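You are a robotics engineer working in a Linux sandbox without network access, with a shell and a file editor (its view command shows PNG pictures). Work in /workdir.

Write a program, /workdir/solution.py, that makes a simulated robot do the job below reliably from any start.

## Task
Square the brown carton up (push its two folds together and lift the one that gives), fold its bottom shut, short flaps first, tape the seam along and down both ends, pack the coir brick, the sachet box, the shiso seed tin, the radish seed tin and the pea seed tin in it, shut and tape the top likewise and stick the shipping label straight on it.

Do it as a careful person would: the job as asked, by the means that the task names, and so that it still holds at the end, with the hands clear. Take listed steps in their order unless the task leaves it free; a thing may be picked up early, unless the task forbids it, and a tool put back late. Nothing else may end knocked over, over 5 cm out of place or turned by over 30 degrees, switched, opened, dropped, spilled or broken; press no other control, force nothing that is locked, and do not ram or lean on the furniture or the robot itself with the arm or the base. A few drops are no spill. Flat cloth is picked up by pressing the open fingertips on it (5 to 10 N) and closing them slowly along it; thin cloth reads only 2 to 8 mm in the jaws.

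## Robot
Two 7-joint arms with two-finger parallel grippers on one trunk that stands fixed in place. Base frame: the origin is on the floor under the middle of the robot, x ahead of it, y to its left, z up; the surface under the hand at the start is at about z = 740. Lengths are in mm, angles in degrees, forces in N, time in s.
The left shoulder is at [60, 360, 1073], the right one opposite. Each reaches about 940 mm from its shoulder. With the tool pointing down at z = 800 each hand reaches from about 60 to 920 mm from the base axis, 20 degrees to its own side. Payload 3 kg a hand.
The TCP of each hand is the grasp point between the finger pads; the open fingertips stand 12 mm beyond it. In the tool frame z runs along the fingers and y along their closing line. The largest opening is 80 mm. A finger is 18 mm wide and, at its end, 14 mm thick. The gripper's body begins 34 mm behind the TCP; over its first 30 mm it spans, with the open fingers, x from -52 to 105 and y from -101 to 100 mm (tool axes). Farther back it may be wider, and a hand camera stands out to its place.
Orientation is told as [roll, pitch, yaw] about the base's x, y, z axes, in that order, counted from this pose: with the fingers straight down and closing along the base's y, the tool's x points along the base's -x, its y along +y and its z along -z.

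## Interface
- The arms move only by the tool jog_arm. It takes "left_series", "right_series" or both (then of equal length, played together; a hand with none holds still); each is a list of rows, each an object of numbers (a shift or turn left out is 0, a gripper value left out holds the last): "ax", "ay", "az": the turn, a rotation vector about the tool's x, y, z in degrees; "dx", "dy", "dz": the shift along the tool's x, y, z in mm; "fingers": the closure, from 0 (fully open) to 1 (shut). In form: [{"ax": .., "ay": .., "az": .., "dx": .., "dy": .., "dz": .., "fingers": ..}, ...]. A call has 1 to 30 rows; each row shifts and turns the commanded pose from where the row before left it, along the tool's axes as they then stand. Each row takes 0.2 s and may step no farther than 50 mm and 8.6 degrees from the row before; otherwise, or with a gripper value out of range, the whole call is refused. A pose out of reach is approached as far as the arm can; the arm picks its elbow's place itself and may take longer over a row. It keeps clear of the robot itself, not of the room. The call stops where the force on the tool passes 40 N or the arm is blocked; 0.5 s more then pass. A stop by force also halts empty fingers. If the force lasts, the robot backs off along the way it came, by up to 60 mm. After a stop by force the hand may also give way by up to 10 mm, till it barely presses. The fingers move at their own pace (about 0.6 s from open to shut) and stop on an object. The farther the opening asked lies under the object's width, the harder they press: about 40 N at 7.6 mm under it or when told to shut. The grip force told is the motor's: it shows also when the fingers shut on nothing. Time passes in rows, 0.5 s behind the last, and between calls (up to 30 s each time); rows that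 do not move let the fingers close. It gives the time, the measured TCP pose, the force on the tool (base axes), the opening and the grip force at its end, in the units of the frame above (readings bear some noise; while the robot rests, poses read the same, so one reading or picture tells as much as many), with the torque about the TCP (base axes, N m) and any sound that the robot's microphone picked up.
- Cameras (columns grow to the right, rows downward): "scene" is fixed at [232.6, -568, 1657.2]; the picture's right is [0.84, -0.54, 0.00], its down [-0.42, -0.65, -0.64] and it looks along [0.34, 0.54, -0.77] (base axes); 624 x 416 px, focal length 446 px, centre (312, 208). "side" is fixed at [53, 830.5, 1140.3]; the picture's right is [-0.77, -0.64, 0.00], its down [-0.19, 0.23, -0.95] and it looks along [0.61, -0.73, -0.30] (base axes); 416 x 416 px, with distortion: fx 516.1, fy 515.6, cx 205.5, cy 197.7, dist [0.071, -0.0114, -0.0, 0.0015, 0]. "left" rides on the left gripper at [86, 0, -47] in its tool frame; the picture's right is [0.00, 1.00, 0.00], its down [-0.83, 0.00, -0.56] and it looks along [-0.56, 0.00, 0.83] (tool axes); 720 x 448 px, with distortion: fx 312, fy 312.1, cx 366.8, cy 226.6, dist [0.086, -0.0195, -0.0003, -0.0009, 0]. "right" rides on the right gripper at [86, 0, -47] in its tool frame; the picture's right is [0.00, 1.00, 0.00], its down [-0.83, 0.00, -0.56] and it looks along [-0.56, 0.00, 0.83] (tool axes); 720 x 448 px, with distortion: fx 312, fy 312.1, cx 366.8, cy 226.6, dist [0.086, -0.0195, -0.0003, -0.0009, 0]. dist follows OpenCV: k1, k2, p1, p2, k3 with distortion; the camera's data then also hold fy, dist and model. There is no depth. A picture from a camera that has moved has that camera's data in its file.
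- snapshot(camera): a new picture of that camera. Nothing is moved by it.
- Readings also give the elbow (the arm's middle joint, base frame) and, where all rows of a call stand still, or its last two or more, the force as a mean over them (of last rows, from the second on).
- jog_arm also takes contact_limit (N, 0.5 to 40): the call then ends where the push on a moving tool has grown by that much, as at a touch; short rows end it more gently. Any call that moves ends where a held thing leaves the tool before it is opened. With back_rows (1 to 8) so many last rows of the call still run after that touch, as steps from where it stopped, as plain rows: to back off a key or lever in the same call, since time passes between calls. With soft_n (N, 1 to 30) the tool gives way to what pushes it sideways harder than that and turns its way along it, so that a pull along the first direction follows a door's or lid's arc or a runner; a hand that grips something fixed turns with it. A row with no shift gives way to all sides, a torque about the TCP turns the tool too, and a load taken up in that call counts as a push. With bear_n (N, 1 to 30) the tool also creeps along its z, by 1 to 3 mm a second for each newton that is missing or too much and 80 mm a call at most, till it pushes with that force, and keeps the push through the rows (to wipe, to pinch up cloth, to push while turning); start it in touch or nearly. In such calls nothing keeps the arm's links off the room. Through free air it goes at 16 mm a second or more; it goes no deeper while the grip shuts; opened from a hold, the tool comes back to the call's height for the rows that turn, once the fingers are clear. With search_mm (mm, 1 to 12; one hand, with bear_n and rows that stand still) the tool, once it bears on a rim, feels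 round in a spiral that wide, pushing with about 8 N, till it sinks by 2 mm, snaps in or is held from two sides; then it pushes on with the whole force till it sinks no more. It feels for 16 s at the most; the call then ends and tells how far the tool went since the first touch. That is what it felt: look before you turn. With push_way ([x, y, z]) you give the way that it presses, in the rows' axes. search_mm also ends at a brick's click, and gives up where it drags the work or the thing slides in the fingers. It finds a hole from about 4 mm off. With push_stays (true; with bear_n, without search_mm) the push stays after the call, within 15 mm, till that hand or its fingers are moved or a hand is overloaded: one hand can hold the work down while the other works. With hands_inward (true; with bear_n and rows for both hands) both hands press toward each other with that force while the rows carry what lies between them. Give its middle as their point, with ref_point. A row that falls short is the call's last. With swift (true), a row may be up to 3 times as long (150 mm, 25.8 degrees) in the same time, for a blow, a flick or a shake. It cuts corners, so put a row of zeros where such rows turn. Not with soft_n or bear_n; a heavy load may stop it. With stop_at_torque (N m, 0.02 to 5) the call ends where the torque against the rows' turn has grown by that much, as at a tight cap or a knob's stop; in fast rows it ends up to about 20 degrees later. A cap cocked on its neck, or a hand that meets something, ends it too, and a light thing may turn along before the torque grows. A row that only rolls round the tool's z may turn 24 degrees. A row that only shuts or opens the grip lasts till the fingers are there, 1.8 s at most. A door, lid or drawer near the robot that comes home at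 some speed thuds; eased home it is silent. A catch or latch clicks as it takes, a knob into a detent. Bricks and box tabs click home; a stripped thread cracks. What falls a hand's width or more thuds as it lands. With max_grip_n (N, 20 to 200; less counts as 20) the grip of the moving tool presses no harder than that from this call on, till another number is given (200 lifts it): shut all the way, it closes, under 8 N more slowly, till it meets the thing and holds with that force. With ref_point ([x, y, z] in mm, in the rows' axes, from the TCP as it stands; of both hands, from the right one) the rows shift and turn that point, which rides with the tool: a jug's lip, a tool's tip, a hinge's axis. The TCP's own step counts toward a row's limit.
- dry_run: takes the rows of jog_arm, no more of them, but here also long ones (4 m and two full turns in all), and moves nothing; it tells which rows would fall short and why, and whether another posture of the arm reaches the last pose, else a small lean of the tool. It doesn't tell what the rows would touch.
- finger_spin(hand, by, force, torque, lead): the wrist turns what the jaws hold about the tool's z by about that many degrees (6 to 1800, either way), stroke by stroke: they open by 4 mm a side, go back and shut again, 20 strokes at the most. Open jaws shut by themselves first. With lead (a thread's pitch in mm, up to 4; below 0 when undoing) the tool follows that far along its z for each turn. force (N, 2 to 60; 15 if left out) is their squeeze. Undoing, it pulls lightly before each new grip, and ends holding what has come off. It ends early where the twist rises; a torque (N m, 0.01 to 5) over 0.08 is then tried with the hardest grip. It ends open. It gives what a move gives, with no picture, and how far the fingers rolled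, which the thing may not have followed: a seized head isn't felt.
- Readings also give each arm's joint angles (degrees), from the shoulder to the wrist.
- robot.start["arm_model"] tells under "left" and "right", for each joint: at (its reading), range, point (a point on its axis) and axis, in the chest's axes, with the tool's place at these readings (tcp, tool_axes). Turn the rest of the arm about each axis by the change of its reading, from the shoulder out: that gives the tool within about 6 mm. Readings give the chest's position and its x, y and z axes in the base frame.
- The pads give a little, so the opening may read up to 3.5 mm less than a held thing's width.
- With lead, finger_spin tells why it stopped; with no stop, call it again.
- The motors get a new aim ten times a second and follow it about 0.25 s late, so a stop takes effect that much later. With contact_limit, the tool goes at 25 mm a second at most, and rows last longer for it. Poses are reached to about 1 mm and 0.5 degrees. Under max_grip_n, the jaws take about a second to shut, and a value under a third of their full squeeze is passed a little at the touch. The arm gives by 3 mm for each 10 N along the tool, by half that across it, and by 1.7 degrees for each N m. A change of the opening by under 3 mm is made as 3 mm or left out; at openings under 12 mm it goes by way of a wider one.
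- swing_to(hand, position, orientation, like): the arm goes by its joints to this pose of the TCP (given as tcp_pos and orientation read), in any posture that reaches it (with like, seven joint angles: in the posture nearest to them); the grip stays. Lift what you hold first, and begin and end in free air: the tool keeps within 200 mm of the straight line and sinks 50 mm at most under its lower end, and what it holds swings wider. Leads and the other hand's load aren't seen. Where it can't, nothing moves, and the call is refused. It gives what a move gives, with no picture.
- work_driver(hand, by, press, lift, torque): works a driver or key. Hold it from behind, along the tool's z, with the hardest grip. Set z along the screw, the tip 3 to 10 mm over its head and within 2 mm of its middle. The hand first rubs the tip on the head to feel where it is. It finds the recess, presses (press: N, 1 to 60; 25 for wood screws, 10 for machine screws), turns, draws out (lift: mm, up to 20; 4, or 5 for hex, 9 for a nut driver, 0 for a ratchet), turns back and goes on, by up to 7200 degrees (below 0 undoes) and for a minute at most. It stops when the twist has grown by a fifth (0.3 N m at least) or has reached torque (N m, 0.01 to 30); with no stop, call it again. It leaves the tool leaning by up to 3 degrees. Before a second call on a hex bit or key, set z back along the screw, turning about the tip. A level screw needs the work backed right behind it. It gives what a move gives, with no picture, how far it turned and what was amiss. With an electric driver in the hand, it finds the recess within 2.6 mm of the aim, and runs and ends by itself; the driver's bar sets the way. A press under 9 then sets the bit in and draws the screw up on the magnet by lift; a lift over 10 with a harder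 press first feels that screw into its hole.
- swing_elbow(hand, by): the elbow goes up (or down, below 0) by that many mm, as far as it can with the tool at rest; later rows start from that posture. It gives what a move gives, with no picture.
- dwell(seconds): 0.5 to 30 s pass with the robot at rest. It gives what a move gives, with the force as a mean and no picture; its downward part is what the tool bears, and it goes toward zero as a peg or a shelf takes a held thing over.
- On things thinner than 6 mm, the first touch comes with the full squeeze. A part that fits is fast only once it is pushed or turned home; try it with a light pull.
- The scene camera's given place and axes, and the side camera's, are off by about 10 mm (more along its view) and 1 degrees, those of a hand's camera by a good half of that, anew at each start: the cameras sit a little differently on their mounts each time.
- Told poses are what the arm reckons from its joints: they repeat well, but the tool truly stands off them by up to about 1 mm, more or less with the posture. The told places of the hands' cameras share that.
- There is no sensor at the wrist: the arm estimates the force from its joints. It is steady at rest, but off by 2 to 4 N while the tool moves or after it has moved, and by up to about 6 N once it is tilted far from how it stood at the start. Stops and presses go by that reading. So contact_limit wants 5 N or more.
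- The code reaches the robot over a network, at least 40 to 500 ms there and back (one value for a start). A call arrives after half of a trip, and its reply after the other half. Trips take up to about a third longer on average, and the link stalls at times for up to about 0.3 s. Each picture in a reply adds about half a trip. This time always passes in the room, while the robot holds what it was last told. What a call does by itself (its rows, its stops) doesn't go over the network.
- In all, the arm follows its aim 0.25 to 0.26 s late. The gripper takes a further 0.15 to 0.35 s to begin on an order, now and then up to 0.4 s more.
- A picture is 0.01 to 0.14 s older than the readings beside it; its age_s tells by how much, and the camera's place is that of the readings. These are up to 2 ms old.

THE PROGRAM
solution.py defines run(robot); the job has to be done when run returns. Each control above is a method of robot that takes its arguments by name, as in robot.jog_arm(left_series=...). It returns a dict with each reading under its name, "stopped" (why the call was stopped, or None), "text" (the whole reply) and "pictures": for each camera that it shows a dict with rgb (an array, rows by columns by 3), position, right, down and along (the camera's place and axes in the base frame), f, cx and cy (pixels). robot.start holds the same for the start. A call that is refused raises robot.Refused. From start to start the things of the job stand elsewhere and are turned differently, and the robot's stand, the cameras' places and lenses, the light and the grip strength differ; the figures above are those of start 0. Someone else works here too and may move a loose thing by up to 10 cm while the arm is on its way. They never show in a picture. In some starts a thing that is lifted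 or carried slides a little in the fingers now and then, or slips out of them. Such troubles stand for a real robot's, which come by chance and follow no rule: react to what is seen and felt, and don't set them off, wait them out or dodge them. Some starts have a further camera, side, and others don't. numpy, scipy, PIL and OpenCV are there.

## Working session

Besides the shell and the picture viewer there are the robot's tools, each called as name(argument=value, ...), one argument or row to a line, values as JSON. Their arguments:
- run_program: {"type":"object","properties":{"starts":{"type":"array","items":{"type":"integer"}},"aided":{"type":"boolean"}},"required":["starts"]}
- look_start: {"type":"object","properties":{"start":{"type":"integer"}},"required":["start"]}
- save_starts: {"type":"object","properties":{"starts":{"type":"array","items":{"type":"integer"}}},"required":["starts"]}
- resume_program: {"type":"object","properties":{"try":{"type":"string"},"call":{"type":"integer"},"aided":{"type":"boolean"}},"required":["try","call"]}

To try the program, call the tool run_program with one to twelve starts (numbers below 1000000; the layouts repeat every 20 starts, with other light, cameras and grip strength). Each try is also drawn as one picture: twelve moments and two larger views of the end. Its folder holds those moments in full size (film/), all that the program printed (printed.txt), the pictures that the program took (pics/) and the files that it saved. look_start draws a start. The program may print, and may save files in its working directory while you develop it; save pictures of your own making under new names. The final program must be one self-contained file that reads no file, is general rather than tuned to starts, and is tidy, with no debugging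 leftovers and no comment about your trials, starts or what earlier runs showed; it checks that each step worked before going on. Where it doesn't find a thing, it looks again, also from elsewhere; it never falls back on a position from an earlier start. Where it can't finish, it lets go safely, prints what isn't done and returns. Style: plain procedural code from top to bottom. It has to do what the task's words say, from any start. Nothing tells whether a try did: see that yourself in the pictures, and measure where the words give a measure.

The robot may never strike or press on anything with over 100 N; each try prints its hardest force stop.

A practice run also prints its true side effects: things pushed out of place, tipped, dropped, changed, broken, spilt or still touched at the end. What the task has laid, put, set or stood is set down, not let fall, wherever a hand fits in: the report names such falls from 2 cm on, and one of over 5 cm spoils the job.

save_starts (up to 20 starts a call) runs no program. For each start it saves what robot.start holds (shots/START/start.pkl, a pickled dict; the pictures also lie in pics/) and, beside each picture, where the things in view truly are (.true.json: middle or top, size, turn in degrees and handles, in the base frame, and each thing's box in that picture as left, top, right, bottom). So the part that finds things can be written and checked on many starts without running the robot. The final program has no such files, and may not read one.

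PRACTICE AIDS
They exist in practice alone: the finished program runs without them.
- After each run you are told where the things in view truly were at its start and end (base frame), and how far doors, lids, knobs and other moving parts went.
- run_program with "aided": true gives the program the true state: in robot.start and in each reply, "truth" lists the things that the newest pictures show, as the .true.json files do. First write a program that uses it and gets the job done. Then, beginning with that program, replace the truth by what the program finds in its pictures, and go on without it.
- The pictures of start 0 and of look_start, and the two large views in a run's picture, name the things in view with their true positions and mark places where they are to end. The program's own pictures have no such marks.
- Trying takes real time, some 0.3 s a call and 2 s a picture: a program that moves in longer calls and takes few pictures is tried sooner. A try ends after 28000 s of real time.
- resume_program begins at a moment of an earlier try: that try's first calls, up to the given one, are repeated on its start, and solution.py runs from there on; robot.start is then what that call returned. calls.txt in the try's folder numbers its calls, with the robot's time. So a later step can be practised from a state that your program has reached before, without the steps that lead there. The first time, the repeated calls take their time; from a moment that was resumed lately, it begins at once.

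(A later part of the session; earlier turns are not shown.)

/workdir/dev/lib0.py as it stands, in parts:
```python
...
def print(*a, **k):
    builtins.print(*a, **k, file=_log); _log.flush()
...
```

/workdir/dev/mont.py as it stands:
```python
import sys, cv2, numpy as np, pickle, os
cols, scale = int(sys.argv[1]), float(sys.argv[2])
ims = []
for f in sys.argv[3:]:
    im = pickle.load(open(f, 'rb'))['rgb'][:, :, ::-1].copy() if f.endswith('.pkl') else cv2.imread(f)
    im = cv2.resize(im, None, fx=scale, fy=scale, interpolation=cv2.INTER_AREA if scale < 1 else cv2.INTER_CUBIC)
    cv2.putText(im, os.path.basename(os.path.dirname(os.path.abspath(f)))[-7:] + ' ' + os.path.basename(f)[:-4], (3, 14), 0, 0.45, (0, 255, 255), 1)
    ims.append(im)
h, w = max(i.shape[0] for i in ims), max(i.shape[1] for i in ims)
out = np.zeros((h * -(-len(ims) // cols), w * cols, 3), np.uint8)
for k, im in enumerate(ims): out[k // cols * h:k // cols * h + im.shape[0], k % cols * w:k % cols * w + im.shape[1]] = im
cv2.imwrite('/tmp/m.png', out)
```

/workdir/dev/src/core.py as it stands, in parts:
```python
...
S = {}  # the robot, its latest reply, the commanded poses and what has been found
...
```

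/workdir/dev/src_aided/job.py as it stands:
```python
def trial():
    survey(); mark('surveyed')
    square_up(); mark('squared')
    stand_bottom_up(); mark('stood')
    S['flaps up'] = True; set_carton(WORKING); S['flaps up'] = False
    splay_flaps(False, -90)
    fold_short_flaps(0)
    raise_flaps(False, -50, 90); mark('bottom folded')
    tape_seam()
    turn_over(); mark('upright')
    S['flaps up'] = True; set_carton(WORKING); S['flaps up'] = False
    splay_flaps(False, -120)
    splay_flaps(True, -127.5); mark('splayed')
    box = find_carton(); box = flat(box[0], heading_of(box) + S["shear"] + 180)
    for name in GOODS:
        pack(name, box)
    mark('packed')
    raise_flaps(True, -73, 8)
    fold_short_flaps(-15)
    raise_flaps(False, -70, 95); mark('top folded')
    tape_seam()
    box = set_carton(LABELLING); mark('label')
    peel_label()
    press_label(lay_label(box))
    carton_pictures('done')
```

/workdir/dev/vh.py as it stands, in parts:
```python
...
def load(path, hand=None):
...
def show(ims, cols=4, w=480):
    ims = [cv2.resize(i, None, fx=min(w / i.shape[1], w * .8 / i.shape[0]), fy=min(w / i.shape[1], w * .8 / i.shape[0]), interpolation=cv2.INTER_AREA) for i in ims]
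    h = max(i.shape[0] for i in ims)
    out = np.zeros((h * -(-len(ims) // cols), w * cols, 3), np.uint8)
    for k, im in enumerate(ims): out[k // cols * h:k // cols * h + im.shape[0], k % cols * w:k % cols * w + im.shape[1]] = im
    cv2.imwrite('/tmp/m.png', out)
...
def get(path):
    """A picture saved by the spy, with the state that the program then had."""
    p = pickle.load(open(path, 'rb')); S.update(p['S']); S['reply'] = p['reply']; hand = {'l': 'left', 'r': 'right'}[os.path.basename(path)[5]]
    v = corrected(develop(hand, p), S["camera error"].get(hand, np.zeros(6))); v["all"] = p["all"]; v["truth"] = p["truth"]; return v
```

```bash
cd /workdir; ls runs/126_start411 runs/126_start411/film; cat dev/src/dbg.py; cat dev/vh.py
```

```text
runs/126_start411:
calls.txt
film
film.png
log.txt
p0283l_find_carton.pkl
p0284r_find_carton.pkl
p0293r_approach.pkl
p0296r_reach_round.pkl
p0317l_find_carton.pkl
p0318r_find_carton.pkl
p0322r_look_round.pkl
p0324r_look_round.pkl
p0326r_look_round.pkl
p0328r_look_round.pkl
p0336s_recover_gun.pkl
p0343r_look_round.pkl
p0345r_look_round.pkl
p0347r_look_round.pkl
p0349r_look_round.pkl
p0350s_recover_gun.pkl
p0357r_look_round.pkl
p0359r_look_round.pkl
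p0361r_look_round.pkl
p0363r_look_round.pkl
p0364s_recover_gun.pkl
p0371r_look_round.pkl
p0373r_look_round.pkl
p0375r_look_round.pkl
p0377r_look_round.pkl
p0378s_recover_gun.pkl
p0385r_look_round.pkl
p0387r_look_round.pkl
p0389r_look_round.pkl
p0391r_look_round.pkl
p0404r_look_round.pkl
p0406r_look_round.pkl
p0408r_look_round.pkl
p0410r_look_round.pkl
p0411s_recover_gun.pkl
p0418r_look_round.pkl
p0420r_look_round.pkl
p0422r_look_round.pkl
p0424r_look_round.pkl
p0425s_recover_gun.pkl
p0432r_look_round.pkl
p0434r_look_round.pkl
p0436r_look_round.pkl
p0438r_look_round.pkl
p0439s_recover_gun.pkl
p0446r_look_round.pkl
p0448r_look_round.pkl
p0450r_look_round.pkl
p0452r_look_round.pkl
p0453s_recover_gun.pkl
pics
printed.txt
solution.py
state308.pkl
state318.pkl
state328.pkl
state336.pkl
state338.pkl
state350.pkl
state352.pkl
state364.pkl
state366.pkl
state378.pkl
state380.pkl
state391.pkl
state399.pkl
state411.pkl
state413.pkl
state425.pkl
state427.pkl
state439.pkl
state441.pkl
state453.pkl

runs/126_start411/film:
00_490s.png
01_516s.png
02_545s.png
03_596s.png
04_623s.png
05_648s.png
06_675s.png
07_712s.png
08_750s.png
09_801s.png
10_826s.png
11_828s.png


# ---------------------------------------------------------------- dev only
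import pickle, builtins, time as _time, traceback
np.set_printoptions(precision=1, suppress=True, linewidth=220)
_log = open('log.txt', 'w')
TR, SEEN, NCALL, DEPTH = {}, set(), [0], [0]
def trace(*a):
    builtins.print(' ' * DEPTH[0] + '#%d' % NCALL[0], *a, file=_log); _log.flush()
def note(r):
    for t in r.get('truth') or []:
        o = TR.get(t['name']); TR[t['name']] = t; SEEN.add(t['name'])
        if o and 'centre' in t and not t['name'].startswith('brown carton ') and np.linalg.norm(V(*t['centre']) - o['centre']) > 12:
            d = min(np.linalg.norm(S[h][0] - c) for h in HANDS for c in (t['centre'], o['centre']))
            if d > (260 if 'carton' in t['name'] or 'gun' in t['name'] else 100) or 'board' in t['name']: trace('MOVED', t['name'], o['centre'], o.get('yaw'), '->', t['centre'], t.get('yaw'), t.get('tilt'))
class Spy:
    def __init__(self, robot):
        self.robot, self.Refused = robot, robot.Refused
        self.start = dict(robot.start); self.start.setdefault('arm_model', pickle.load(open('/workdir/shots/0/start.pkl', 'rb'))['arm_model'])
    def __getattr__(self, control):
        def call(**arguments):
            try: r = getattr(self.robot, control)(**arguments)
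            except self.Refused as e:
                trace('refused', control, str(e)[:100]); raise
            NCALL[0] += 1; note(r)
            if control == 'snapshot':
                p = dict(r['pictures'][arguments['camera']]); p['truth'] = r.get('truth'); p['all'] = dict(TR)
                p['reply'] = {k: v for k, v in S['reply'].items() if k not in ('pictures', 'truth', 'text')}
                p['S'] = {k: v for k, v in S.items() if k not in ('robot', 'reply', 'views', 'seen at', 'model', 'upturned')}
                stack = [f.name for f in traceback.extract_stack() if f.name not in ('<listcomp>', '<dictcomp>', 'wrapper', 'call', 'snap')]
                pickle.dump(p, open('p%04d%s_%s.pkl' % (NCALL[0], arguments['camera'][0], stack[-1]), 'wb'))
            else:
                SEEN.clear()
                ex = [l[:160] for l in r['text'].split('\n') if l and not l.startswith(('left_', 'right_', 'clock', 'chest', 'left joints', 'right joints'))]
                ex = [l for l in ex if not l.startswith('heard') or set(l[7:].split(', ')) - {'rip', 'snap'}]
                if ex: trace(ex)
            return r
        return call
def state():
    pickle.dump(({k: v for k, v in S.items() if k not in ('robot', 'reply', 'views', 'seen at', 'upturned')}, TR), open('state%d.pkl' % NCALL[0], 'wb'))
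def restore(run, n):
    s, tr = pickle.load(open('/workdir/runs/%s/state%d.pkl' % (run, n), 'rb'))
    S.update(s); TR.update(tr); NCALL[0] = n
def true_carton():
    c = TR.get('brown carton')
    fl = ' '.join('%s%s=%.0f' % (n.split()[2][:2], n.split()[3][0].upper(), t['now']) for n, t in sorted(TR.items()) if n.endswith('flap') and abs(t['now']) > 1.5 and n in SEEN)
    return c and 'true %s %s/%s %s' % (c['centre'], c['yaw'], c['tilt'], fl)
def wrap(name, after=None, enter=False):
    f = globals()[name]
    def wrapper(*a, **k):
        if enter:
            trace(name, *[x for x in a if isinstance(x, (str, int, float, slice))], 't=%.0f' % S['reply']['clock']); state(); DEPTH[0] += 1
        n = NCALL[0]
        try: r = f(*a, **k)
        except Trouble as e:
            if not getattr(e, 'told', 0):
                e.told = 1; trace('TROUBLE', e, [(x.name, x.lineno) for x in traceback.extract_tb(e.__traceback__) if x.name != 'wrapper'][:4], 'L', S['left'][0], force('left'), 'R', S['right'][0], force('right'))
                for cam in ('scene',): S['robot'].snapshot(camera=cam)
            raise
        finally: DEPTH[0] -= enter
        if after: after(r, n, *a, **k)
        return r
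    globals()[name] = wrapper
for _n in 'survey lay_sheet_straight square_up stand_bottom_up stand_on_end stand_upright swivel splay_flaps raise_flaps fold_short_flaps drag_gun look_for_gun slide_gun turn_gun tape_half pack recover fetch slide_free stand_up stick_label let_go'.split() + globals().get('MORE', []):
    wrap(_n, enter=True)
Q = [0]
QS = []
def _q(r, n, *a, **k): Q[0] = r[0]; QS.append(round(float(r[0]), 2))
wrap('locate', _q)
_locate = locate
def locate(thing, guess, views, reach=130):
    r = _locate(thing, guess, views, reach)
    if reach == 60 and thing['colour'] != 'pale': trace('close look', thing['colour'], 'q %.2f' % r[0], r[1] - guess)
    return r
wrap('locate_carton', lambda r, n, *a: r[0] < .75 and (r[2] == S['form'] and 0 or trace('low', r[2], '%.2f' % r[0])))
wrap('find_carton', lambda r, n, *a: n != NCALL[0] and trace('carton', S['form'], carton_guess(S['form']), true_carton()))
def _found(r, n, hand, name, *a):
    t = TR.get({'tape gun': 'red tape gun', 'label': 'shipping label'}.get(name, name)); f = S['at'][name]
    e = t and V(*(f[:2] - t['centre'][:2]), 0 if 'tin' in name else nearest(f[2] - t['yaw'] - 90 * (name == 'label'), 0, 180))
    trace('found', name, 'q %.2f' % Q[0], f, 'err', e)
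wrap('find', _found)
wrap('fit_all', lambda r, n, things, *a: len(things) > 1 and trace('calibrated', r[1][a[1][0]['hand']], '%.2f' % r[2]))
wrap('taped_share', lambda r, n, *a: r > 0 and r < 1 and trace('taped share %.2f' % r))
wrap('feel_for', lambda r, n, *a: trace('felt', r, force('right'), 'FL', force('left')))
wrap('slide_of_label', lambda r, n, *a: trace('slide', r, 'q %.2f' % Q[0]))
wrap('is_labelled', lambda r, n: trace('labelled', r, 'q %.2f' % Q[0], TR.get('shipping label') and {k: TR['shipping label'][k] for k in ('centre', 'yaw', 'tilt')}))
def _packed(r, n, name, view):
    box = flat(S['centre'], S['heading'] - S['skew'] + 180)
    trace('in carton', r, [(m[:4], (box[1].T @ (V(*TR[m]['centre']) - box[0])).round().tolist(), TR[m]['tilt']) for m in GOODS if m in SEEN and TR[m]['centre'][1] < box[0][1] + 110])
wrap('shows_in_carton', _packed)
wrap('look_for_stray', lambda r, n, name: trace('stray', r, S['at'][name], 'q %.2f' % Q[0], 'true', {k: TR[name][k] for k in ('centre', 'yaw', 'tilt')}, 'local', Rz(-S['heading']) @ (V(*S['at'][name][:2], 0) - S['centre'])))
wrap('look_for_gun', lambda r, n: trace('gun', r, S['at']['tape gun'], 'q %.2f' % max(QS[-2:]), QS[-2:], 'true', 'red tape gun' in TR and {k: TR['red tape gun'][k] for k in ('centre', 'yaw', 'tilt')}, 'rel', S['at']['tape gun'] - S['at']['label'] * V(1, 1, 0)))
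wrap('clearest_grip', lambda r, n, name, *a: trace('grip', r[1:], 'clear %.0f' % clearance(r[0], obstacles(name))))
_postures = postures
def postures(hand, poses, others, q=None):
    r = _postures(hand, poses, others, q)
    if q is None and r[1].min(1).max() < 3: trace('tight', hand, '%.0f/%d' % (r[1].min(1).max(), r[1][r[1].min(1).argmax()].argmin()))
    return r
_run = run
def run(robot):
    spy = Spy(robot); t0 = _time.process_time()
    try:
        if 'trial' in globals():
            begin(spy); note(robot.start); trial()
        else: _run(spy)
    except Exception as e:
        trace('CRASH', ''.join(traceback.format_exc().splitlines(True)[-9:]))
    trace('END t=%.0f cpu %.0f' % (S['reply']['clock'], _time.process_time() - t0))
import warnings; warnings.filterwarnings('ignore')
# offline vision harness
import os; os.environ['OMP_NUM_THREADS']='1'; os.environ['OPENBLAS_NUM_THREADS']='1'
import pickle, glob, sys, time
for _f in ('core', 'see', 'fit', 'shapes', 'find', 'tape', 'pack', 'label'):
    if os.path.exists('/workdir/dev/src/%s.py' % _f): exec(compile(open('/workdir/dev/src/%s.py' % _f).read(), _f, 'exec'))
cv2.setNumThreads(1)
np.set_printoptions(precision=1, suppress=True, linewidth=200)
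def trace(*a): pass
S['at'] = {}; S['camera error'] = {h: np.zeros(6) for h in HANDS}; S['grey'] = {h: np.ones(3) for h in HANDS}
def load(path, hand=None):
    p = pickle.load(open(path, 'rb'))
    st = p['state']
    hand = min(HANDS, key=lambda h: np.linalg.norm(st[h][0] + st[h][1] @ V(86, 0, -47) - p['position']))
    name = os.path.basename(path)
    w = p.get('opening')
    if w is None:
        w = 80 if name.startswith(('sv', 'label')) else 44 if name.startswith('gunnear') else 22 if name.startswith(('grip', 'near', 'back')) else 52 if name.startswith(('held', 'in')) else 70
        if name.startswith(('box', 'done')) and p['rgb'][370:400, 350:385].mean() < 0.45 * np.median(p['rgb'][:100, 300:420]): w = 0
    S['reply'] = {hand + '_tcp_pos': st[hand][0], hand + '_orientation': Rot.from_matrix(st[hand][1] @ DOWN).as_euler('xyz', degrees=True), hand + '_gripper_width': w}
    v = corrected(develop(hand, p), S['camera error'][hand]); v['truth'] = {t['name']: t for t in p['truth'] or []}; v['all'] = p['all']; v['state'] = st; v['path'] = path
    return v
def use(run):
    c = pickle.load(open(run + '/cal2.pkl', 'rb')); S['camera error'] = c['camera error']; S['grey'] = c['grey']
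SURVEYS = sorted(glob.glob('/workdir/runs/09[67]_start1??'))
FULL = sorted(glob.glob('/workdir/runs/09[45]_start*'))
def draw(v, parts, colour=None, z=2, crop=True):
    im = np.clip(v['rgb'] / S['grey'][v['hand']] * 110, 0, 255).astype(np.uint8)[:, :, ::-1]
    im = cv2.resize(im, None, fx=z, fy=z, interpolation=cv2.INTER_CUBIC)
    b, n, px, ok, _ = edges(parts, v, colour, 3)
    P = project(v, b @ np.concatenate(parts))
    for p, q, o in zip(P, px, ok):
        good = o > 0 and np.linalg.norm(p - q) < 1.3
        cv2.circle(im, tuple(np.int32((p + .5) * z - .5 + .5)), 1, (0, 255, 0) if good else (255, 0, 255), -1)
    if crop and len(P):
        lo = np.maximum(P.min(0) - 25, 0).astype(int) * z; hi = (P.max(0) + 25).astype(int) * z
        im = im[lo[1]:hi[1], lo[0]:hi[0]]
    return im
def show(ims, cols=4, w=480):
    ims = [cv2.resize(i, None, fx=min(w / i.shape[1], w * .8 / i.shape[0]), fy=min(w / i.shape[1], w * .8 / i.shape[0]), interpolation=cv2.INTER_AREA) for i in ims]
    h = max(i.shape[0] for i in ims)
    out = np.zeros((h * -(-len(ims) // cols), w * cols, 3), np.uint8)
    for k, im in enumerate(ims): out[k // cols * h:k // cols * h + im.shape[0], k % cols * w:k % cols * w + im.shape[1]] = im
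    cv2.imwrite('/tmp/m.png', out)
def tp(t, off=0): return V(*t['centre'][:2], t['yaw'] + off)
HALF_LENGTH, HALF_WIDTH, BOTTOM_UP, UPRIGHT = 113.75, 78.5, 918.75, 845.5
def carton_truth(v):
    A, st = v['all'], v['state']; c = A['brown carton']; h = nearest(c['yaw'], st['heading'], 180)
    p = V(*c['centre'][:2], 0); side = np.sign((Rz(h).T @ (p - st['centre']))[1]); ctr = p - Rz(h) @ V(0, side * 77, 0); shear = 0
    for wn in ('right', 'left'):
        o = Rz(h).T @ (V(*A['brown carton %s wall' % wn]['centre'][:2], 0) - ctr)
        if abs(abs(o[0]) - 112) < 8 and abs(o[1]) < 3 and 'brown carton %s wall' % wn in v['truth2']:
            d = o[0] - np.sign(o[0]) * 112; ctr = ctr + Rz(h) @ V(d, 0, 0); shear = -np.degrees(d / 77 * side); break
    which = 'bottom' if st['top'] > 900 else 'top'; fl = [np.nan] * 4
    for wn in ('front', 'back', 'left', 'right'):
        n = 'brown carton %s %s flap' % (wn, which); t = A.get(n)
        if t and n in v['truth2']:
            o = Rz(h).T @ (V(*t['centre'][:2], 0) - ctr)
            fl[(0 if o[1] > 0 else 1) if wn in ('front', 'back') else (2 if o[0] < 0 else 3)] = t['now']
    return np.r_[ctr[:2], h, shear, fl]
def pair(f):
    vs = [load(f), load(f[:-5] + 'r.pkl')]; vs[1]['truth2'] = {**vs[0]['truth'], **vs[1]['truth']}; S['top'] = vs[1]['state']['top']
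    return vs

def get(path):
    """A picture saved by the spy, with the state that the program then had."""
    p = pickle.load(open(path, 'rb')); S.update(p['S']); S['reply'] = p['reply']; hand = {'l': 'left', 'r': 'right'}[os.path.basename(path)[5]]
    v = corrected(develop(hand, p), S["camera error"].get(hand, np.zeros(6))); v["all"] = p["all"]; v["truth"] = p["truth"]; return v
```

```bash
cd /workdir; python3 dev/mont.py 3 1.0 runs/126_start411/film/0[1-4]*.png runs/126_start411/film/07*.png runs/126_start411/film/08*.png; ls runs/126_start411/pics | head -30
```

```text
322_right.json
322_right.png
327_left.json
327_left.png
328_right.json
328_right.png
337_right.json
337_right.png
340_right.json
340_right.png
363_left.json
363_left.png
364_right.json
364_right.png
368_right.json
368_right.png
370_right.json
370_right.png
372_right.json
372_right.png
374_right.json
374_right.png
383_scene.json
383_scene.png
390_right.json
390_right.png
392_right.json
392_right.png
394_right.json
394_right.png
```

View /tmp/m.png

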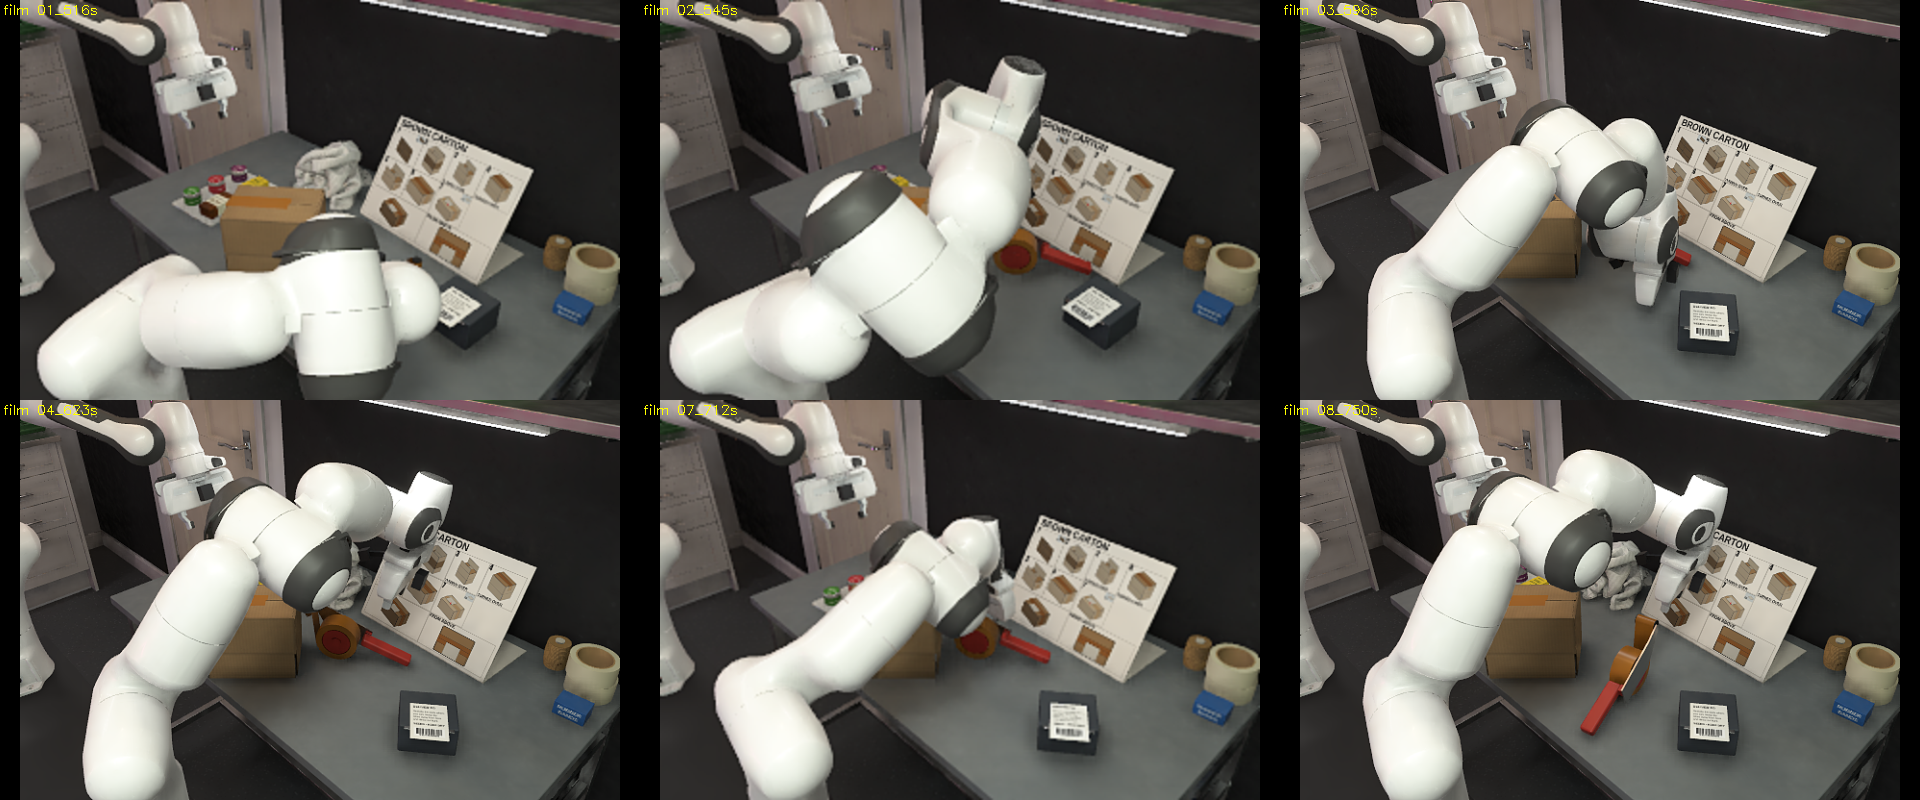

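```bash
cd /workdir; python3 dev/mont.py 2 1.3 runs/126_start411/pics/368_right.png runs/126_start411/pics/370_right.png runs/126_start411/pics/372_right.png runs/126_start411/pics/374_right.png; python3 - <<'E'
import pickle
p=pickle.load(open('/workdir/runs/126_start411/p0328r_look_round.pkl','rb'))
for t in p['truth']:
    if 'gun' in t['name']: print(t)
p=pickle.load(open('/workdir/runs/126_start411/p0293r_approach.pkl','rb'))
for t in p['truth']:
    if 'gun' in t['name']: print(t)
p=pickle.load(open('/workdir/runs/126_start411/p0452r_look_round.pkl','rb'))
print(p['all']['red tape gun'])
E
```

```text
{'name': 'red tape gun', 'centre': [735.0, -276.0, 789.0], 'size': [307.0, 125.0, 58.0], 'yaw': 130.0, 'tilt': 90, 'foot_top_z': [676.0, 903.0], 'handles': [[795.0, -347.0, 772.0]]}
{'name': 'red tape gun', 'centre': [606.0, -324.0, 769.0], 'size': [307.0, 125.0, 58.0], 'yaw': 13.0, 'tilt': 0, 'foot_top_z': [740.0, 798.0], 'handles': [[518.0, -362.0, 769.0]]}
{'name': 'red tape gun', 'centre': [576.0, -264.0, 789.0], 'size': [307.0, 125.0, 58.0], 'yaw': 14.0, 'tilt': 90, 'foot_top_z': [676.0, 903.0], 'handles': [[485.0, -286.0, 772.0]]}
```

View /tmp/m.png

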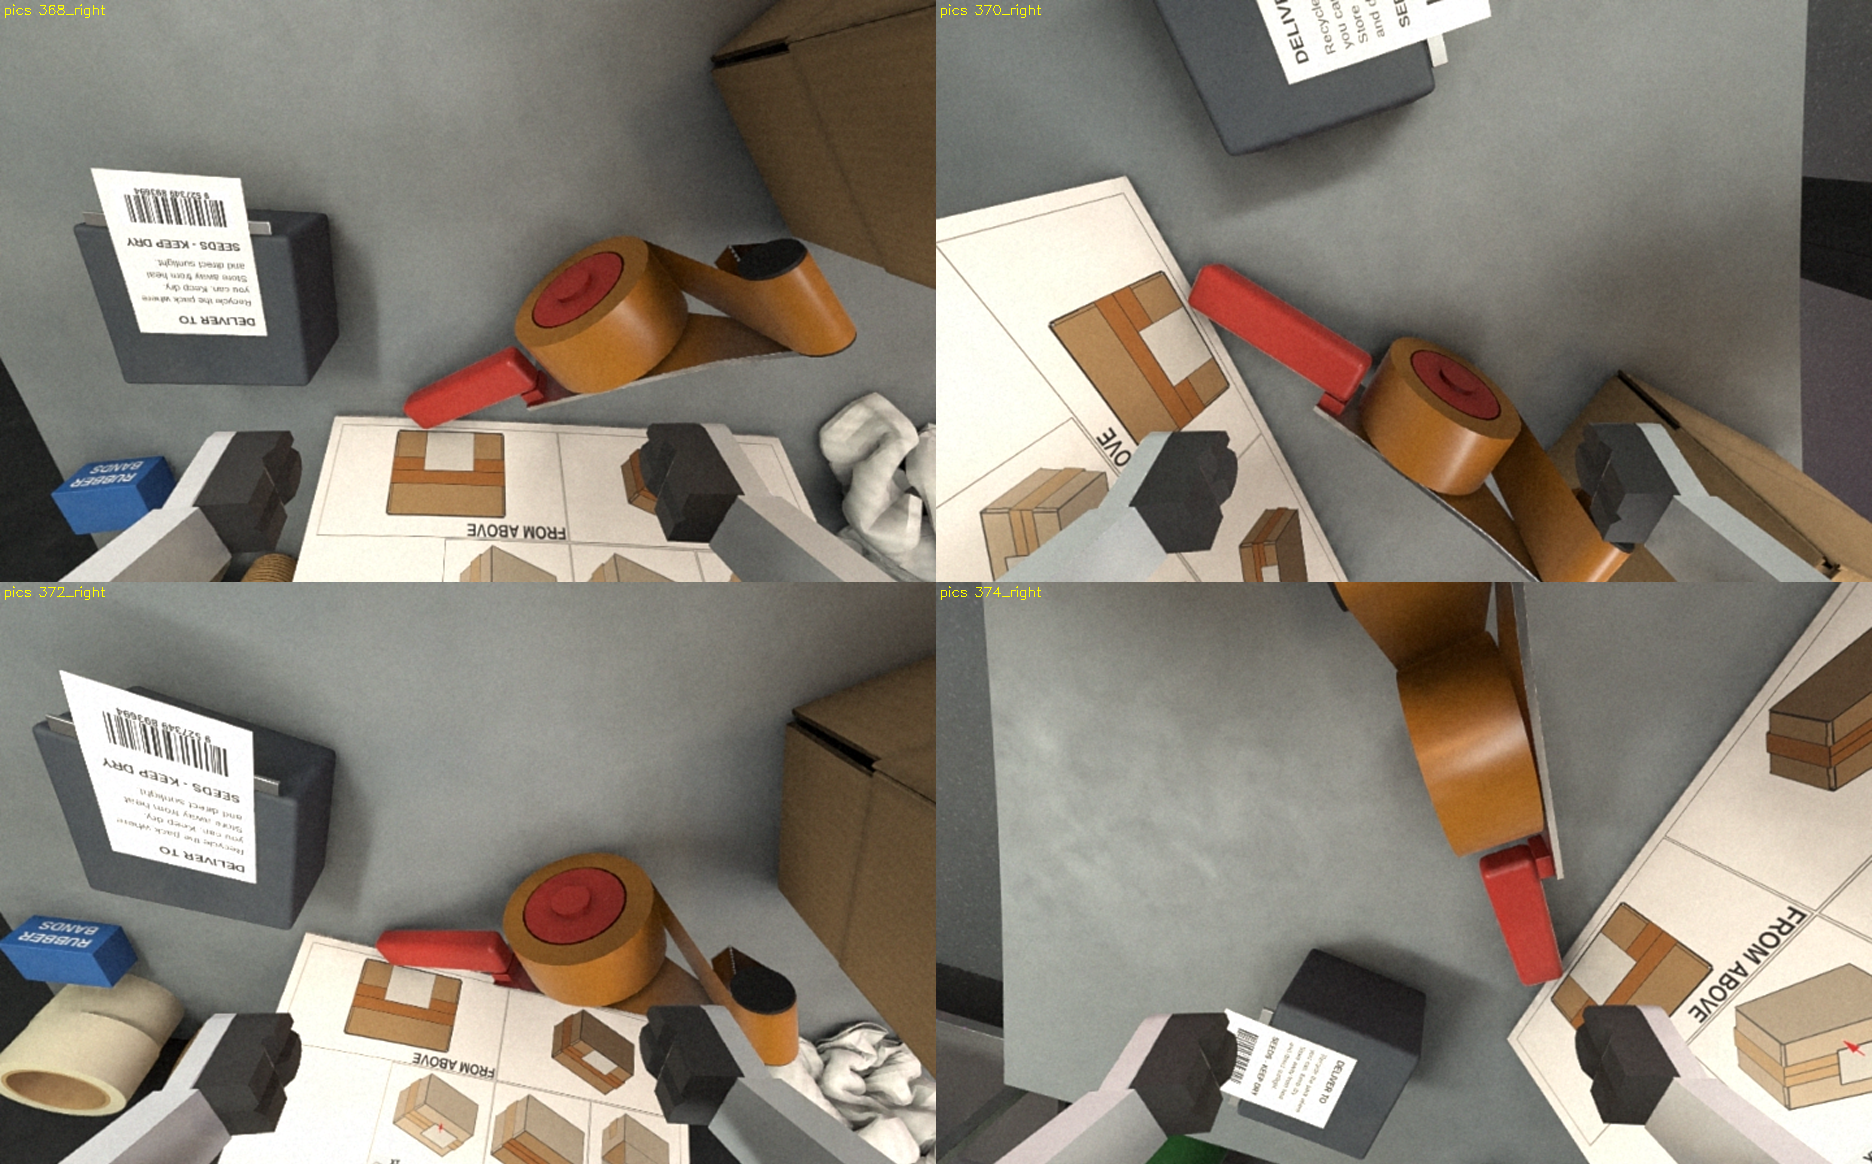

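```bash
cd /workdir; grep -n "left the tool" runs/12[2-5]_start*/log.txt | cut -c1-330 | grep TROUBLE; for r in 123 124 125; do echo == $r; ls runs/${r}_start411/*.pkl | xargs -n1 basename | tr '\n' ' '; echo; done; ls runs/122_start406/p03[4-9]* runs/122_start411/p03[2-6]* | xargs -n1 basename | tr '\n' ' '
```

```text
runs/122_start406/log.txt:58: #354 TROUBLE stopped in row 7 (right hand): the held thing left the tool; the commanded pose is now the measured one [('tape_half', 1292), ('roll_tape', 1259), ('go', 189), ('move', 182)] L [521.5  79.  924.6] [-2.8  1.9  2.7] R [ 720.5 -161.8 1060.1] [-0.6  2.8 -0.4]
runs/122_start408/log.txt:42: #217 TROUBLE stopped in row 3 (right hand): the held thing left the tool; the commanded pose is now the measured one [('tape_half', 1291), ('follow', 830), ('go', 189), ('move', 182)] L [525.5 -30.9 924.6] [-0.9  1.1  6.1] R [ 548.5 -353.6  872.3] [ 0.6 -1.  -0.6]
runs/122_start408/log.txt:64: #393 TROUBLE stopped in row 22 (right hand): the held thing left the tool; the commanded pose is now the measured one [('tape_half', 1293), ('put_back', 842), ('go', 189), ('move', 182)] L [522.5 -29.1 924.6] [-1.7  1.4  6.1] R [ 537.8 -374.9  815.9] [ 2.2 -1.2 -1.9]
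runs/122_start411/log.txt:52: #327 TROUBLE stopped in row 5 (right hand): the held thing left the tool; the commanded pose is now the measured one [('tape_half', 1293), ('put_back', 842), ('go', 189), ('move', 182)] L [526.5 -21.5 924.6] [ 0.9 -0.9  2.1] R [ 751.  -298.1 1040.6] [ 2.7  0.5 -0.6]
runs/124_start411/log.txt:34: #359 TROUBLE stopped in row 5 (right hand): the held thing left the tool; the commanded pose is now the measured one [('tape_half', 1293), ('put_back', 842), ('go', 1787), ('go', 189)] L [526.2 -21.4 924.6] [ 0.2 -1.3  3.6] R [ 751.9 -300.5 1039.5] [ 1.1  1.  -1.6]
== 123
p0001s_trial.pkl p0002r_trial.pkl 
== 124
p0283l_find_carton.pkl p0284r_find_carton.pkl p0287l_make_sure_of_carton.pkl p0288r_make_sure_of_carton.pkl p0299r_approach.pkl p0302r_reach_round.pkl p0307r_go.pkl p0309r_go.pkl p0311r_go.pkl p0313r_go.pkl p0315r_go.pkl p0317r_go.pkl p0319r_go.pkl p0321r_go.pkl p0323r_go.pkl p0325r_go.pkl p0327r_go.pkl p0329r_go.pkl p0332r_go.pkl p0334r_go.pkl p0336r_go.pkl p0338r_go.pkl p0340r_go.pkl p0342r_go.pkl p0344r_go.pkl p0346r_go.pkl p0348r_go.pkl p0350r_go.pkl p0352r_go.pkl p0355r_go.pkl p0357r_go.pkl p0359r_go.pkl p0360s_trial.pkl state278.pkl state360.pkl 
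== 125
p0295s_tg.pkl p0296l_tg.pkl p0297r_tg.pkl p0299s_tg.pkl p0300l_tg.pkl p0301r_tg.pkl p0303s_tg.pkl p0304l_tg.pkl p0305r_tg.pkl p0307s_tg.pkl p0308l_tg.pkl p0309r_tg.pkl p0311s_tg.pkl p0312l_tg.pkl p0313r_tg.pkl p0315s_tg.pkl p0316l_tg.pkl p0317r_tg.pkl p0319s_tg.pkl p0320l_tg.pkl p0321r_tg.pkl p0323s_tg.pkl p0324l_tg.pkl p0325r_tg.pkl p0327s_tg.pkl p0328l_tg.pkl p0329r_tg.pkl p0331s_tg.pkl p0332l_tg.pkl p0333r_tg.pkl p0335s_tg.pkl p0336l_tg.pkl p0337r_tg.pkl p0339s_tg.pkl p0340l_tg.pkl p0341r_tg.pkl p0343s_tg.pkl p0344l_tg.pkl p0345r_tg.pkl 
p0355s_achieve.pkl p0364l_find_carton.pkl p0365r_find_carton.pkl p0369r_look_round.pkl p0371r_look_round.pkl p0373r_look_round.pkl p0375r_look_round.pkl p0377r_look_round.pkl p0378s_achieve.pkl p0385r_look_round.pkl p0387r_look_round.pkl p0389r_look_round.pkl p0391r_look_round.pkl p0393r_look_round.pkl p0394s_achieve.pkl p0328s_achieve.pkl p0339l_find_carton.pkl p0340r_find_carton.pkl p0346r_look_round.pkl p0348r_look_round.pkl p0350r_look_round.pkl p0352r_look_round.pkl p0354r_look_round.pkl p0355s_achieve.pkl p0362r_look_round.pkl p0364r_look_round.pkl p0366r_look_round.pkl p0368r_look_round.pkl 
```

```bash
cd /workdir/dev; cat src/pack.py src/job.py
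```

```text
# ---------------------------------------------------------------- packing

# Each good's width and height; its middle's place in the carton as it is let go; how far it leans then, so that the gripper
# passes over the end wall; how far the gripper is pitched, so that its camera passes over the long wall; how deep it is held.
GOODS = {
    'coir brick': (52, 34, V(22.5, 26, 775), 18, 22, 12),
    'sachet box': (48, 30, V(-26, 33.5, 780.5), 10.5, 16, 8),
    'shiso seed tin': (54, 40, V(-19, -49, 778), 14, 22, 12),
    'radish seed tin': (54, 40, V(0, 43, 801), 0, 15, 17),
    'pea seed tin': (54, 40, V(0, -15, 804), 0, 15, 17),
}
HAND = [(0, 9, 54, 12), (0, 22, 102, -34), (66, 46, 22, -45), (0, 52, 52, -105)]  # fingers, body, camera, wrist: middle x, half x, half y, front z


def waiting(name):
    """The goods other than this one that are still to be packed."""
    return [other for other in GOODS if other != name and other not in S['packed']]


def patch(view, colour, grid):
    """The area of a grid with 2 mm meshes that shows a colour."""
    return 4 * (sample(likeness(view, colour) * view['seen'], project(view, grid)) > 0.5).sum()


def shows_in_carton(name, view):
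    """Whether a picture shows a good inside the carton. Shaded card looks like coir, so the brick is told by its paper band."""
    grid = plan_grid(V(0, 0, 785), 100, 2)[:, 15:-15] @ Rz(S['heading']).T + S['centre']
    return patch(view, 'white' if name == 'coir brick' else LOOKS[name]['colour'], grid) > 400


def on_its_side(name):
    """The look of a good that has tipped over about its y axis."""
    size, height = GOODS[name][:2]
    parts = [TIN_BAND] if 'tin' in name else [part - V(0, 0, height / 2) for part in LOOKS[name]['parts']]
    return rigid(LOOKS[name]['colour'], 0.7, 90, *[part @ Ry(90).T + V(0, 0, size / 2) for part in parts], height=ground)


def toward_lid(name, figures, views):
    """The figures of a lying tin's middle, headed toward its lid, from those of its coloured band."""
    lid = disc(0, 0, 25.3, 24.2) @ Ry(90).T + V(0, 0, ground(*figures[:2]) + 27)
    heading = max(figures[2] + V(0, 180), key=lambda heading: coverage(laid([lid], *figures[:2], heading), views, LOOKS[name]['colour']))
    return V(figures[0] + 5.3 * cosd(heading), figures[1] + 5.3 * sind(heading), heading)


def look_for_stray(name):
    """Looks for a good round where it was lost, then under the carton's flaps, then on the board. Gives how it lies."""
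    looks = {'upright': LOOKS[name], 'on its side': on_its_side(name)}
    if 'tin' in name:
        looks['upturned'] = rigid(LOOKS[name]['colour'], 0.33, 0, TIN_BAND + V(0, 0, 25.3), height=ground)
    for guess, viewpoints in (S['at'][name], VIEWPOINTS), (S['centre'] + V(0, 90, 0), LOW_VIEWPOINTS), (S['at']['picking board'], VIEWPOINTS):
        views = [past(carton_top(), view) for view in look_round({'left': guess}, viewpoints)['left']]
        areas = [patch(view, LOOKS[name]['colour'], plan_grid(V(*guess[:2], 770), 250, 2)) for view in views]
        views = [view for view, area in zip(views, areas) if area >= 0.25 * max(areas)]
        fits = {stance: locate(look, guess, views, 250) for stance, look in looks.items()}
        stance = max(fits, key=lambda stance: fits[stance][0] * looks[stance]['clear'])
        quality, figures = fits[stance]
        if quality > FITS:
            S['at'][name] = toward_lid(name, figures, views) if stance == 'on its side' and 'tin' in name else figures
            S['upturned'] = {name: looks[stance]} if stance == 'upturned' else {}
            return stance
    raise Trouble('the %s has fallen out of sight' % name)


def obstacles(name):
    """Points on the carton, on its flaps and on the goods that wait on the board, but for this one."""
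    parts = LOOKS['upright']['shape'](*carton_guess('upright'))
    parts += [part for other in waiting(name) for part in LOOKS[other]['shape'](*S['at'][other])]
    return np.concatenate([np.linspace(part[:, None], part[None], 13).reshape(-1, 3) for part in parts])


def clearance(pose, points):
    """The mm that a hand keeps from some points, as it comes to a pose along its fingers."""
    x, y, z = ((points - pose[0]) @ pose[1]).T
    return min(np.maximum.reduce([abs(x - middle) - half_x, abs(y) - half_y, z - front]).min() for middle, half_x, half_y, front in HAND)


def free_place(name):
    """The figures of the nearest place on the board at which a good has room round it."""
    def merit(at):
        return min(np.linalg.norm(points - at, axis=1).min(), 75) - 0.2 * np.linalg.norm(at - S['at'][name][:2])

    board, points = S['at']['picking board'], obstacles(name)[:, :2]
    return V(*max(laid([block(range(-60, 61, 10), range(-90, 91, 10), (0,))], *board)[0][:, :2], key=merit), board[2])


def clearest_grip(name, at, leans, wanted):
    """Of the grips within reach on a good at this place, the one that keeps best off the obstacles. Gives its pose, heading and lean."""
    def merit(grip):
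        pose, heading, lean = grip
        return min(clearance(pose, points), 20) - 0.1 * abs(lean) - 0.04 * abs(nearest(heading - wanted, 0, 360))

    points, headings = obstacles(name), range(-180, 180, 15) if 'tin' in name else at[2] + V(-90, 90)
    grips = [((V(*at[:2], ground(*at[:2]) + 27), Rz(heading) @ Ry(lean) @ DOWN), heading, lean) for heading in headings for lean in leans]
    for grip in sorted(grips, key=merit, reverse=True):
        if postures('left', [shifted(grip[0], V(30, 0, 160)), grip[0]], [S['right']] * 2)[1].min(1).max() > 3:
            return grip
    raise Trouble('the %s lies out of reach' % name)


def fetch(name):
    """Takes a good from the table, coming in under the carton's flaps if need be, and sets it down on the board."""
    pick, heading, lean = clearest_grip(name, S['at'][name], (-26, -13, 0, 13, 26), -60)
    to = free_place(name)
    put = clearest_grip(name, to, [lean], heading)[0]
    near = shifted(pick, -50 * pick[1][:, 2])
    clear = shifted(near, 80 * unit(pick[0] * V(1, 1, 0) - S['centre']))
    way = [near, clear, raised(clear, 110), raised(put, 150)]
    ready('left', way[-2::-1] + [pick] + way + [put])
    go('left', clear, opening=80, mm=20)
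    go('left', near, mm=8)
    if go('left', pick, mm=4, contact_limit=12):
        raise Trouble('the fingers did not pass round the %s' % name)
    close_on('left', name, pick)
    follow('left', way)
    S['way back']['left'] = [put, way[-1]]
    put_back('left')
    S['at'][name] = to


def slide_free(name):
    """Slides a good, under the fingertips, away from whatever leaves the hand no room to take it."""
    at, to, points = S['at'][name], free_place(name), obstacles(name)
    presses = [(V(*at[:2], BOARD_TOP + GOODS[name][1] + 9), Rz(heading) @ DOWN) for heading in range(-90, 46, 15)]
    first = max(presses, key=lambda pose: clearance(pose, points[points[:, 2] > 800]))
    last = shifted(first, V(*(to - at)[:2], 0))
    ready('left', [raised(first, 150), first, last, raised(last, 150)])
    go('left', raised(first, 25), opening=0, mm=20)
    go('left', first, last, raised(last, 15), mm=4)
    go('left', raised(last, 150))
    S['at'][name] = V(*to[:2], at[2])


def stand_up(name):
    """Tips a good that lies on its side over its far edge, with fingertips that rise along the arc of its near end."""
    (size, height), figures, points = GOODS[name][:2], S['at'][name], obstacles(name)
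    edge = within(lying_at(figures, ground(*figures[:2])), flat(V(-height / 2, 0, 0), 0))
    arc = [Ry(-angle) @ V(height, 0, size - 12 + angle / 15) for angle in range(-10, 61, 10)]
    tips = [arc[0] + V(6, 0, 150), arc[0] + V(6, 0, 0), *arc, arc[-1] + V(0, 0, 130)]
    turn = nearest(0, -figures[2] - 30, 180)
    ways = [[within(edge, (tip + V(9, 0, 12), Rz(turn + by) @ DOWN)) for tip in tips] for by in (0, 180)]
    way = max(ways, key=lambda way: min(clearance(way[1], points), clearance(way[-2], points), 2))
    ready('left', way)
    go('left', raised(way[1], 40), opening=0, mm=20)
    go('left', *way[1:-1], mm=5)
    go('left', way[-1], mm=20)


def recover(name):
    """Looks for a good after a failed try, and unless it is in the carton gets it to stand on the board."""
    find_carton()
    ready('left', [looking_at('left', S['centre'], VIEWPOINTS[1])])
    if shows_in_carton(name, snap('left')):
        return S['packed'].add(name)
    for _ in range(5):
        stance = look_for_stray(name)
        if off_board(S['at'][name]) > -10:
            fetch(name)
            find_carton()
        elif stance == 'on its side':
            stand_up(name)
        else:
            return
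    raise Trouble('the %s cannot be stood on the board' % name)


def pack(name):
    """Takes a good with the left hand and sets it down in its place in the carton."""
    size, height, slot, lean, pitch, bite = GOODS[name]
    box = flat(find_carton()[0], S['heading'] - S['skew'] + 180)
    facing = -90 if slot[1] > 0 or not lean else 90
    grip = place(Ry(pitch) @ DOWN, V(0, 0, 12), V(0, 0, height / 2 - bite))
    drop = within(box, within((slot, Ry(-np.sign(slot[0]) * lean) @ Rz(facing)), grip))
    over = shifted(drop, box[1] @ V(0, -8 * np.sign(slot[1]) * bool(lean), 150))
    yaw, points = nearest(heading_of(box) + facing, 0, 360), obstacles(name)

    def way_for(good):
        headings, wanted = (range(-80, 81, 5), yaw) if 'tin' in name else (nearest(good[2] + V(-90, 90), yaw / 2, 360), yaw / 2)
        picks = {heading: within(flat(V(*good[:2], ground(*good[:2]) + height / 2), heading), grip) for heading in headings}
        pick = picks[max(picks, key=lambda heading: min(clearance(picks[heading], points), 12) - 0.05 * abs(heading - wanted))]
        return [raised(pick, 170), raised(pick, 110), pick, raised(pick, 150), over, drop]

    pick, *to_carton = approach('left', name, size + 18, way_for)[2:5]
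    if clearance(pick, points) < 0 and abs(free_place(name) - S['at'][name])[:2].max() > 10:
        return slide_free(name)
    make_sure_of_carton()
    take('left', name, pick, size)
    follow('left', to_carton)
    go('left', raised(over, -100), mm=20)
    go('left', raised(drop, 38), drop, mm=4, contact_limit=7)
    settle()
    if S['left'][0][2] > drop[0][2] + 15 or abs(width('left') - size) > 5:
        raise Trouble('the %s did not reach its place' % name)
    release('left', size + 5)
    settle()
    go('left', shifted(drop, box[1] @ V(-np.sign(slot[0]) * 30 * sind(lean), 0, 30)), mm=8)
    go('left', over)
    if name in S['upturned'] or shows_in_carton(name, snap('left')):
        S['packed'].add(name)


def pack_goods():
    def get_in(name):
        if name in S['astray']:
            recover(name)
        if name not in S['packed']:
            S['astray'].add(name)
            pack(name)

    for name in GOODS:
        achieve(lambda: name in S['packed'], lambda: get_in(name), 6)


# ---------------------------------------------------------------- the job

def make_up_carton():
    achieve(lambda: 'spot' in S, survey)
    achieve(lambda: has_form('tube'), square_up)
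    achieve(lambda: has_form('bottom up'), stand_bottom_up)


def turn_carton_over():
    achieve(lambda: has_form('on end'), stand_on_end)
    achieve(lambda: has_form('upright'), stand_upright)
    open_top()


def label_carton():
    achieve(is_labelled, stick_label)


STEPS = [('squaring the carton', make_up_carton), ('folding its bottom', fold_bottom), ('taping its bottom', tape_seam),
         ('turning it over', turn_carton_over), ('packing the goods', pack_goods), ('folding its top', fold_top), ('taping its top', tape_seam),
         ('sticking the label on', label_carton)]


def begin(robot):
    S.clear()
    S.update(robot=robot, reply=robot.start, model=robot.start['arm_model'], chest=V(*robot.start['chest position']), shelf=515, grey={},
             form='flat', centre=V(520, 0, 0), heading=10, skew=0, flaps=np.zeros(4), carrying=False, pinching=False, packed=set(), astray=set(), upturned={})
    S.update({'seen at': None, 'held': dict.fromkeys(HANDS), 'way back': {}})
    S.update({key: {hand: [] for hand in HANDS} for key in ('load', 'dead ends')})
    for hand in HANDS:
        S[hand] = pose_of(hand)


def run(robot):
    begin(robot)
    for number, (_, step) in enumerate(STEPS):
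        try:
            step()
        except (Trouble, Failure) as reason:
            print('Stopped, because %s. Not done: %s.' % (reason, ', '.join(what for what, _ in STEPS[number:])))
            return
    print('The carton is packed, taped and labelled.')
```

```bash
cd /workdir/dev; cat > /tmp/g1.py <<'E'
exec(open('/workdir/dev/vh.py').read())
ims=[]
for f in sorted(glob.glob('/workdir/runs/122_start411/p034[68]r*')+glob.glob('/workdir/runs/122_start411/p035[02]r*')+glob.glob('/workdir/runs/122_start406/p037[13]r*')):
    v=get(f); t=v['all']['red tape gun']; print(t)
    im=np.clip(v['rgb']/S['grey']['right']*110,0,255).astype(np.uint8)[:,:,::-1].copy()
    ims.append(im)
show(ims,3,660)
E
python3 /tmp/g1.py
```

```text
{'name': 'red tape gun', 'centre': [747.0, -311.0, 768.0], 'size': [307.0, 125.0, 58.0], 'yaw': 149.0, 'tilt': 178, 'foot_top_z': [733.0, 803.0], 'handles': [[818.0, -375.0, 765.0]]}
{'name': 'red tape gun', 'centre': [747.0, -311.0, 768.0], 'size': [307.0, 125.0, 58.0], 'yaw': 149.0, 'tilt': 178, 'foot_top_z': [733.0, 803.0], 'handles': [[818.0, -375.0, 765.0]]}
{'name': 'red tape gun', 'centre': [756.0, -384.0, 767.0], 'size': [307.0, 125.0, 58.0], 'yaw': 121.0, 'tilt': 176, 'foot_top_z': [727.0, 808.0], 'handles': [[789.0, -473.0, 761.0]]}
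{'name': 'red tape gun', 'centre': [756.0, -384.0, 767.0], 'size': [307.0, 125.0, 58.0], 'yaw': 121.0, 'tilt': 176, 'foot_top_z': [727.0, 808.0], 'handles': [[789.0, -473.0, 761.0]]}
{'name': 'red tape gun', 'centre': [756.0, -384.0, 767.0], 'size': [307.0, 125.0, 58.0], 'yaw': 121.0, 'tilt': 176, 'foot_top_z': [727.0, 808.0], 'handles': [[789.0, -473.0, 761.0]]}
{'name': 'red tape gun', 'centre': [756.0, -384.0, 767.0], 'size': [307.0, 125.0, 58.0], 'yaw': 121.0, 'tilt': 176, 'foot_top_z': [727.0, 808.0], 'handles': [[789.0, -473.0, 761.0]]}
```

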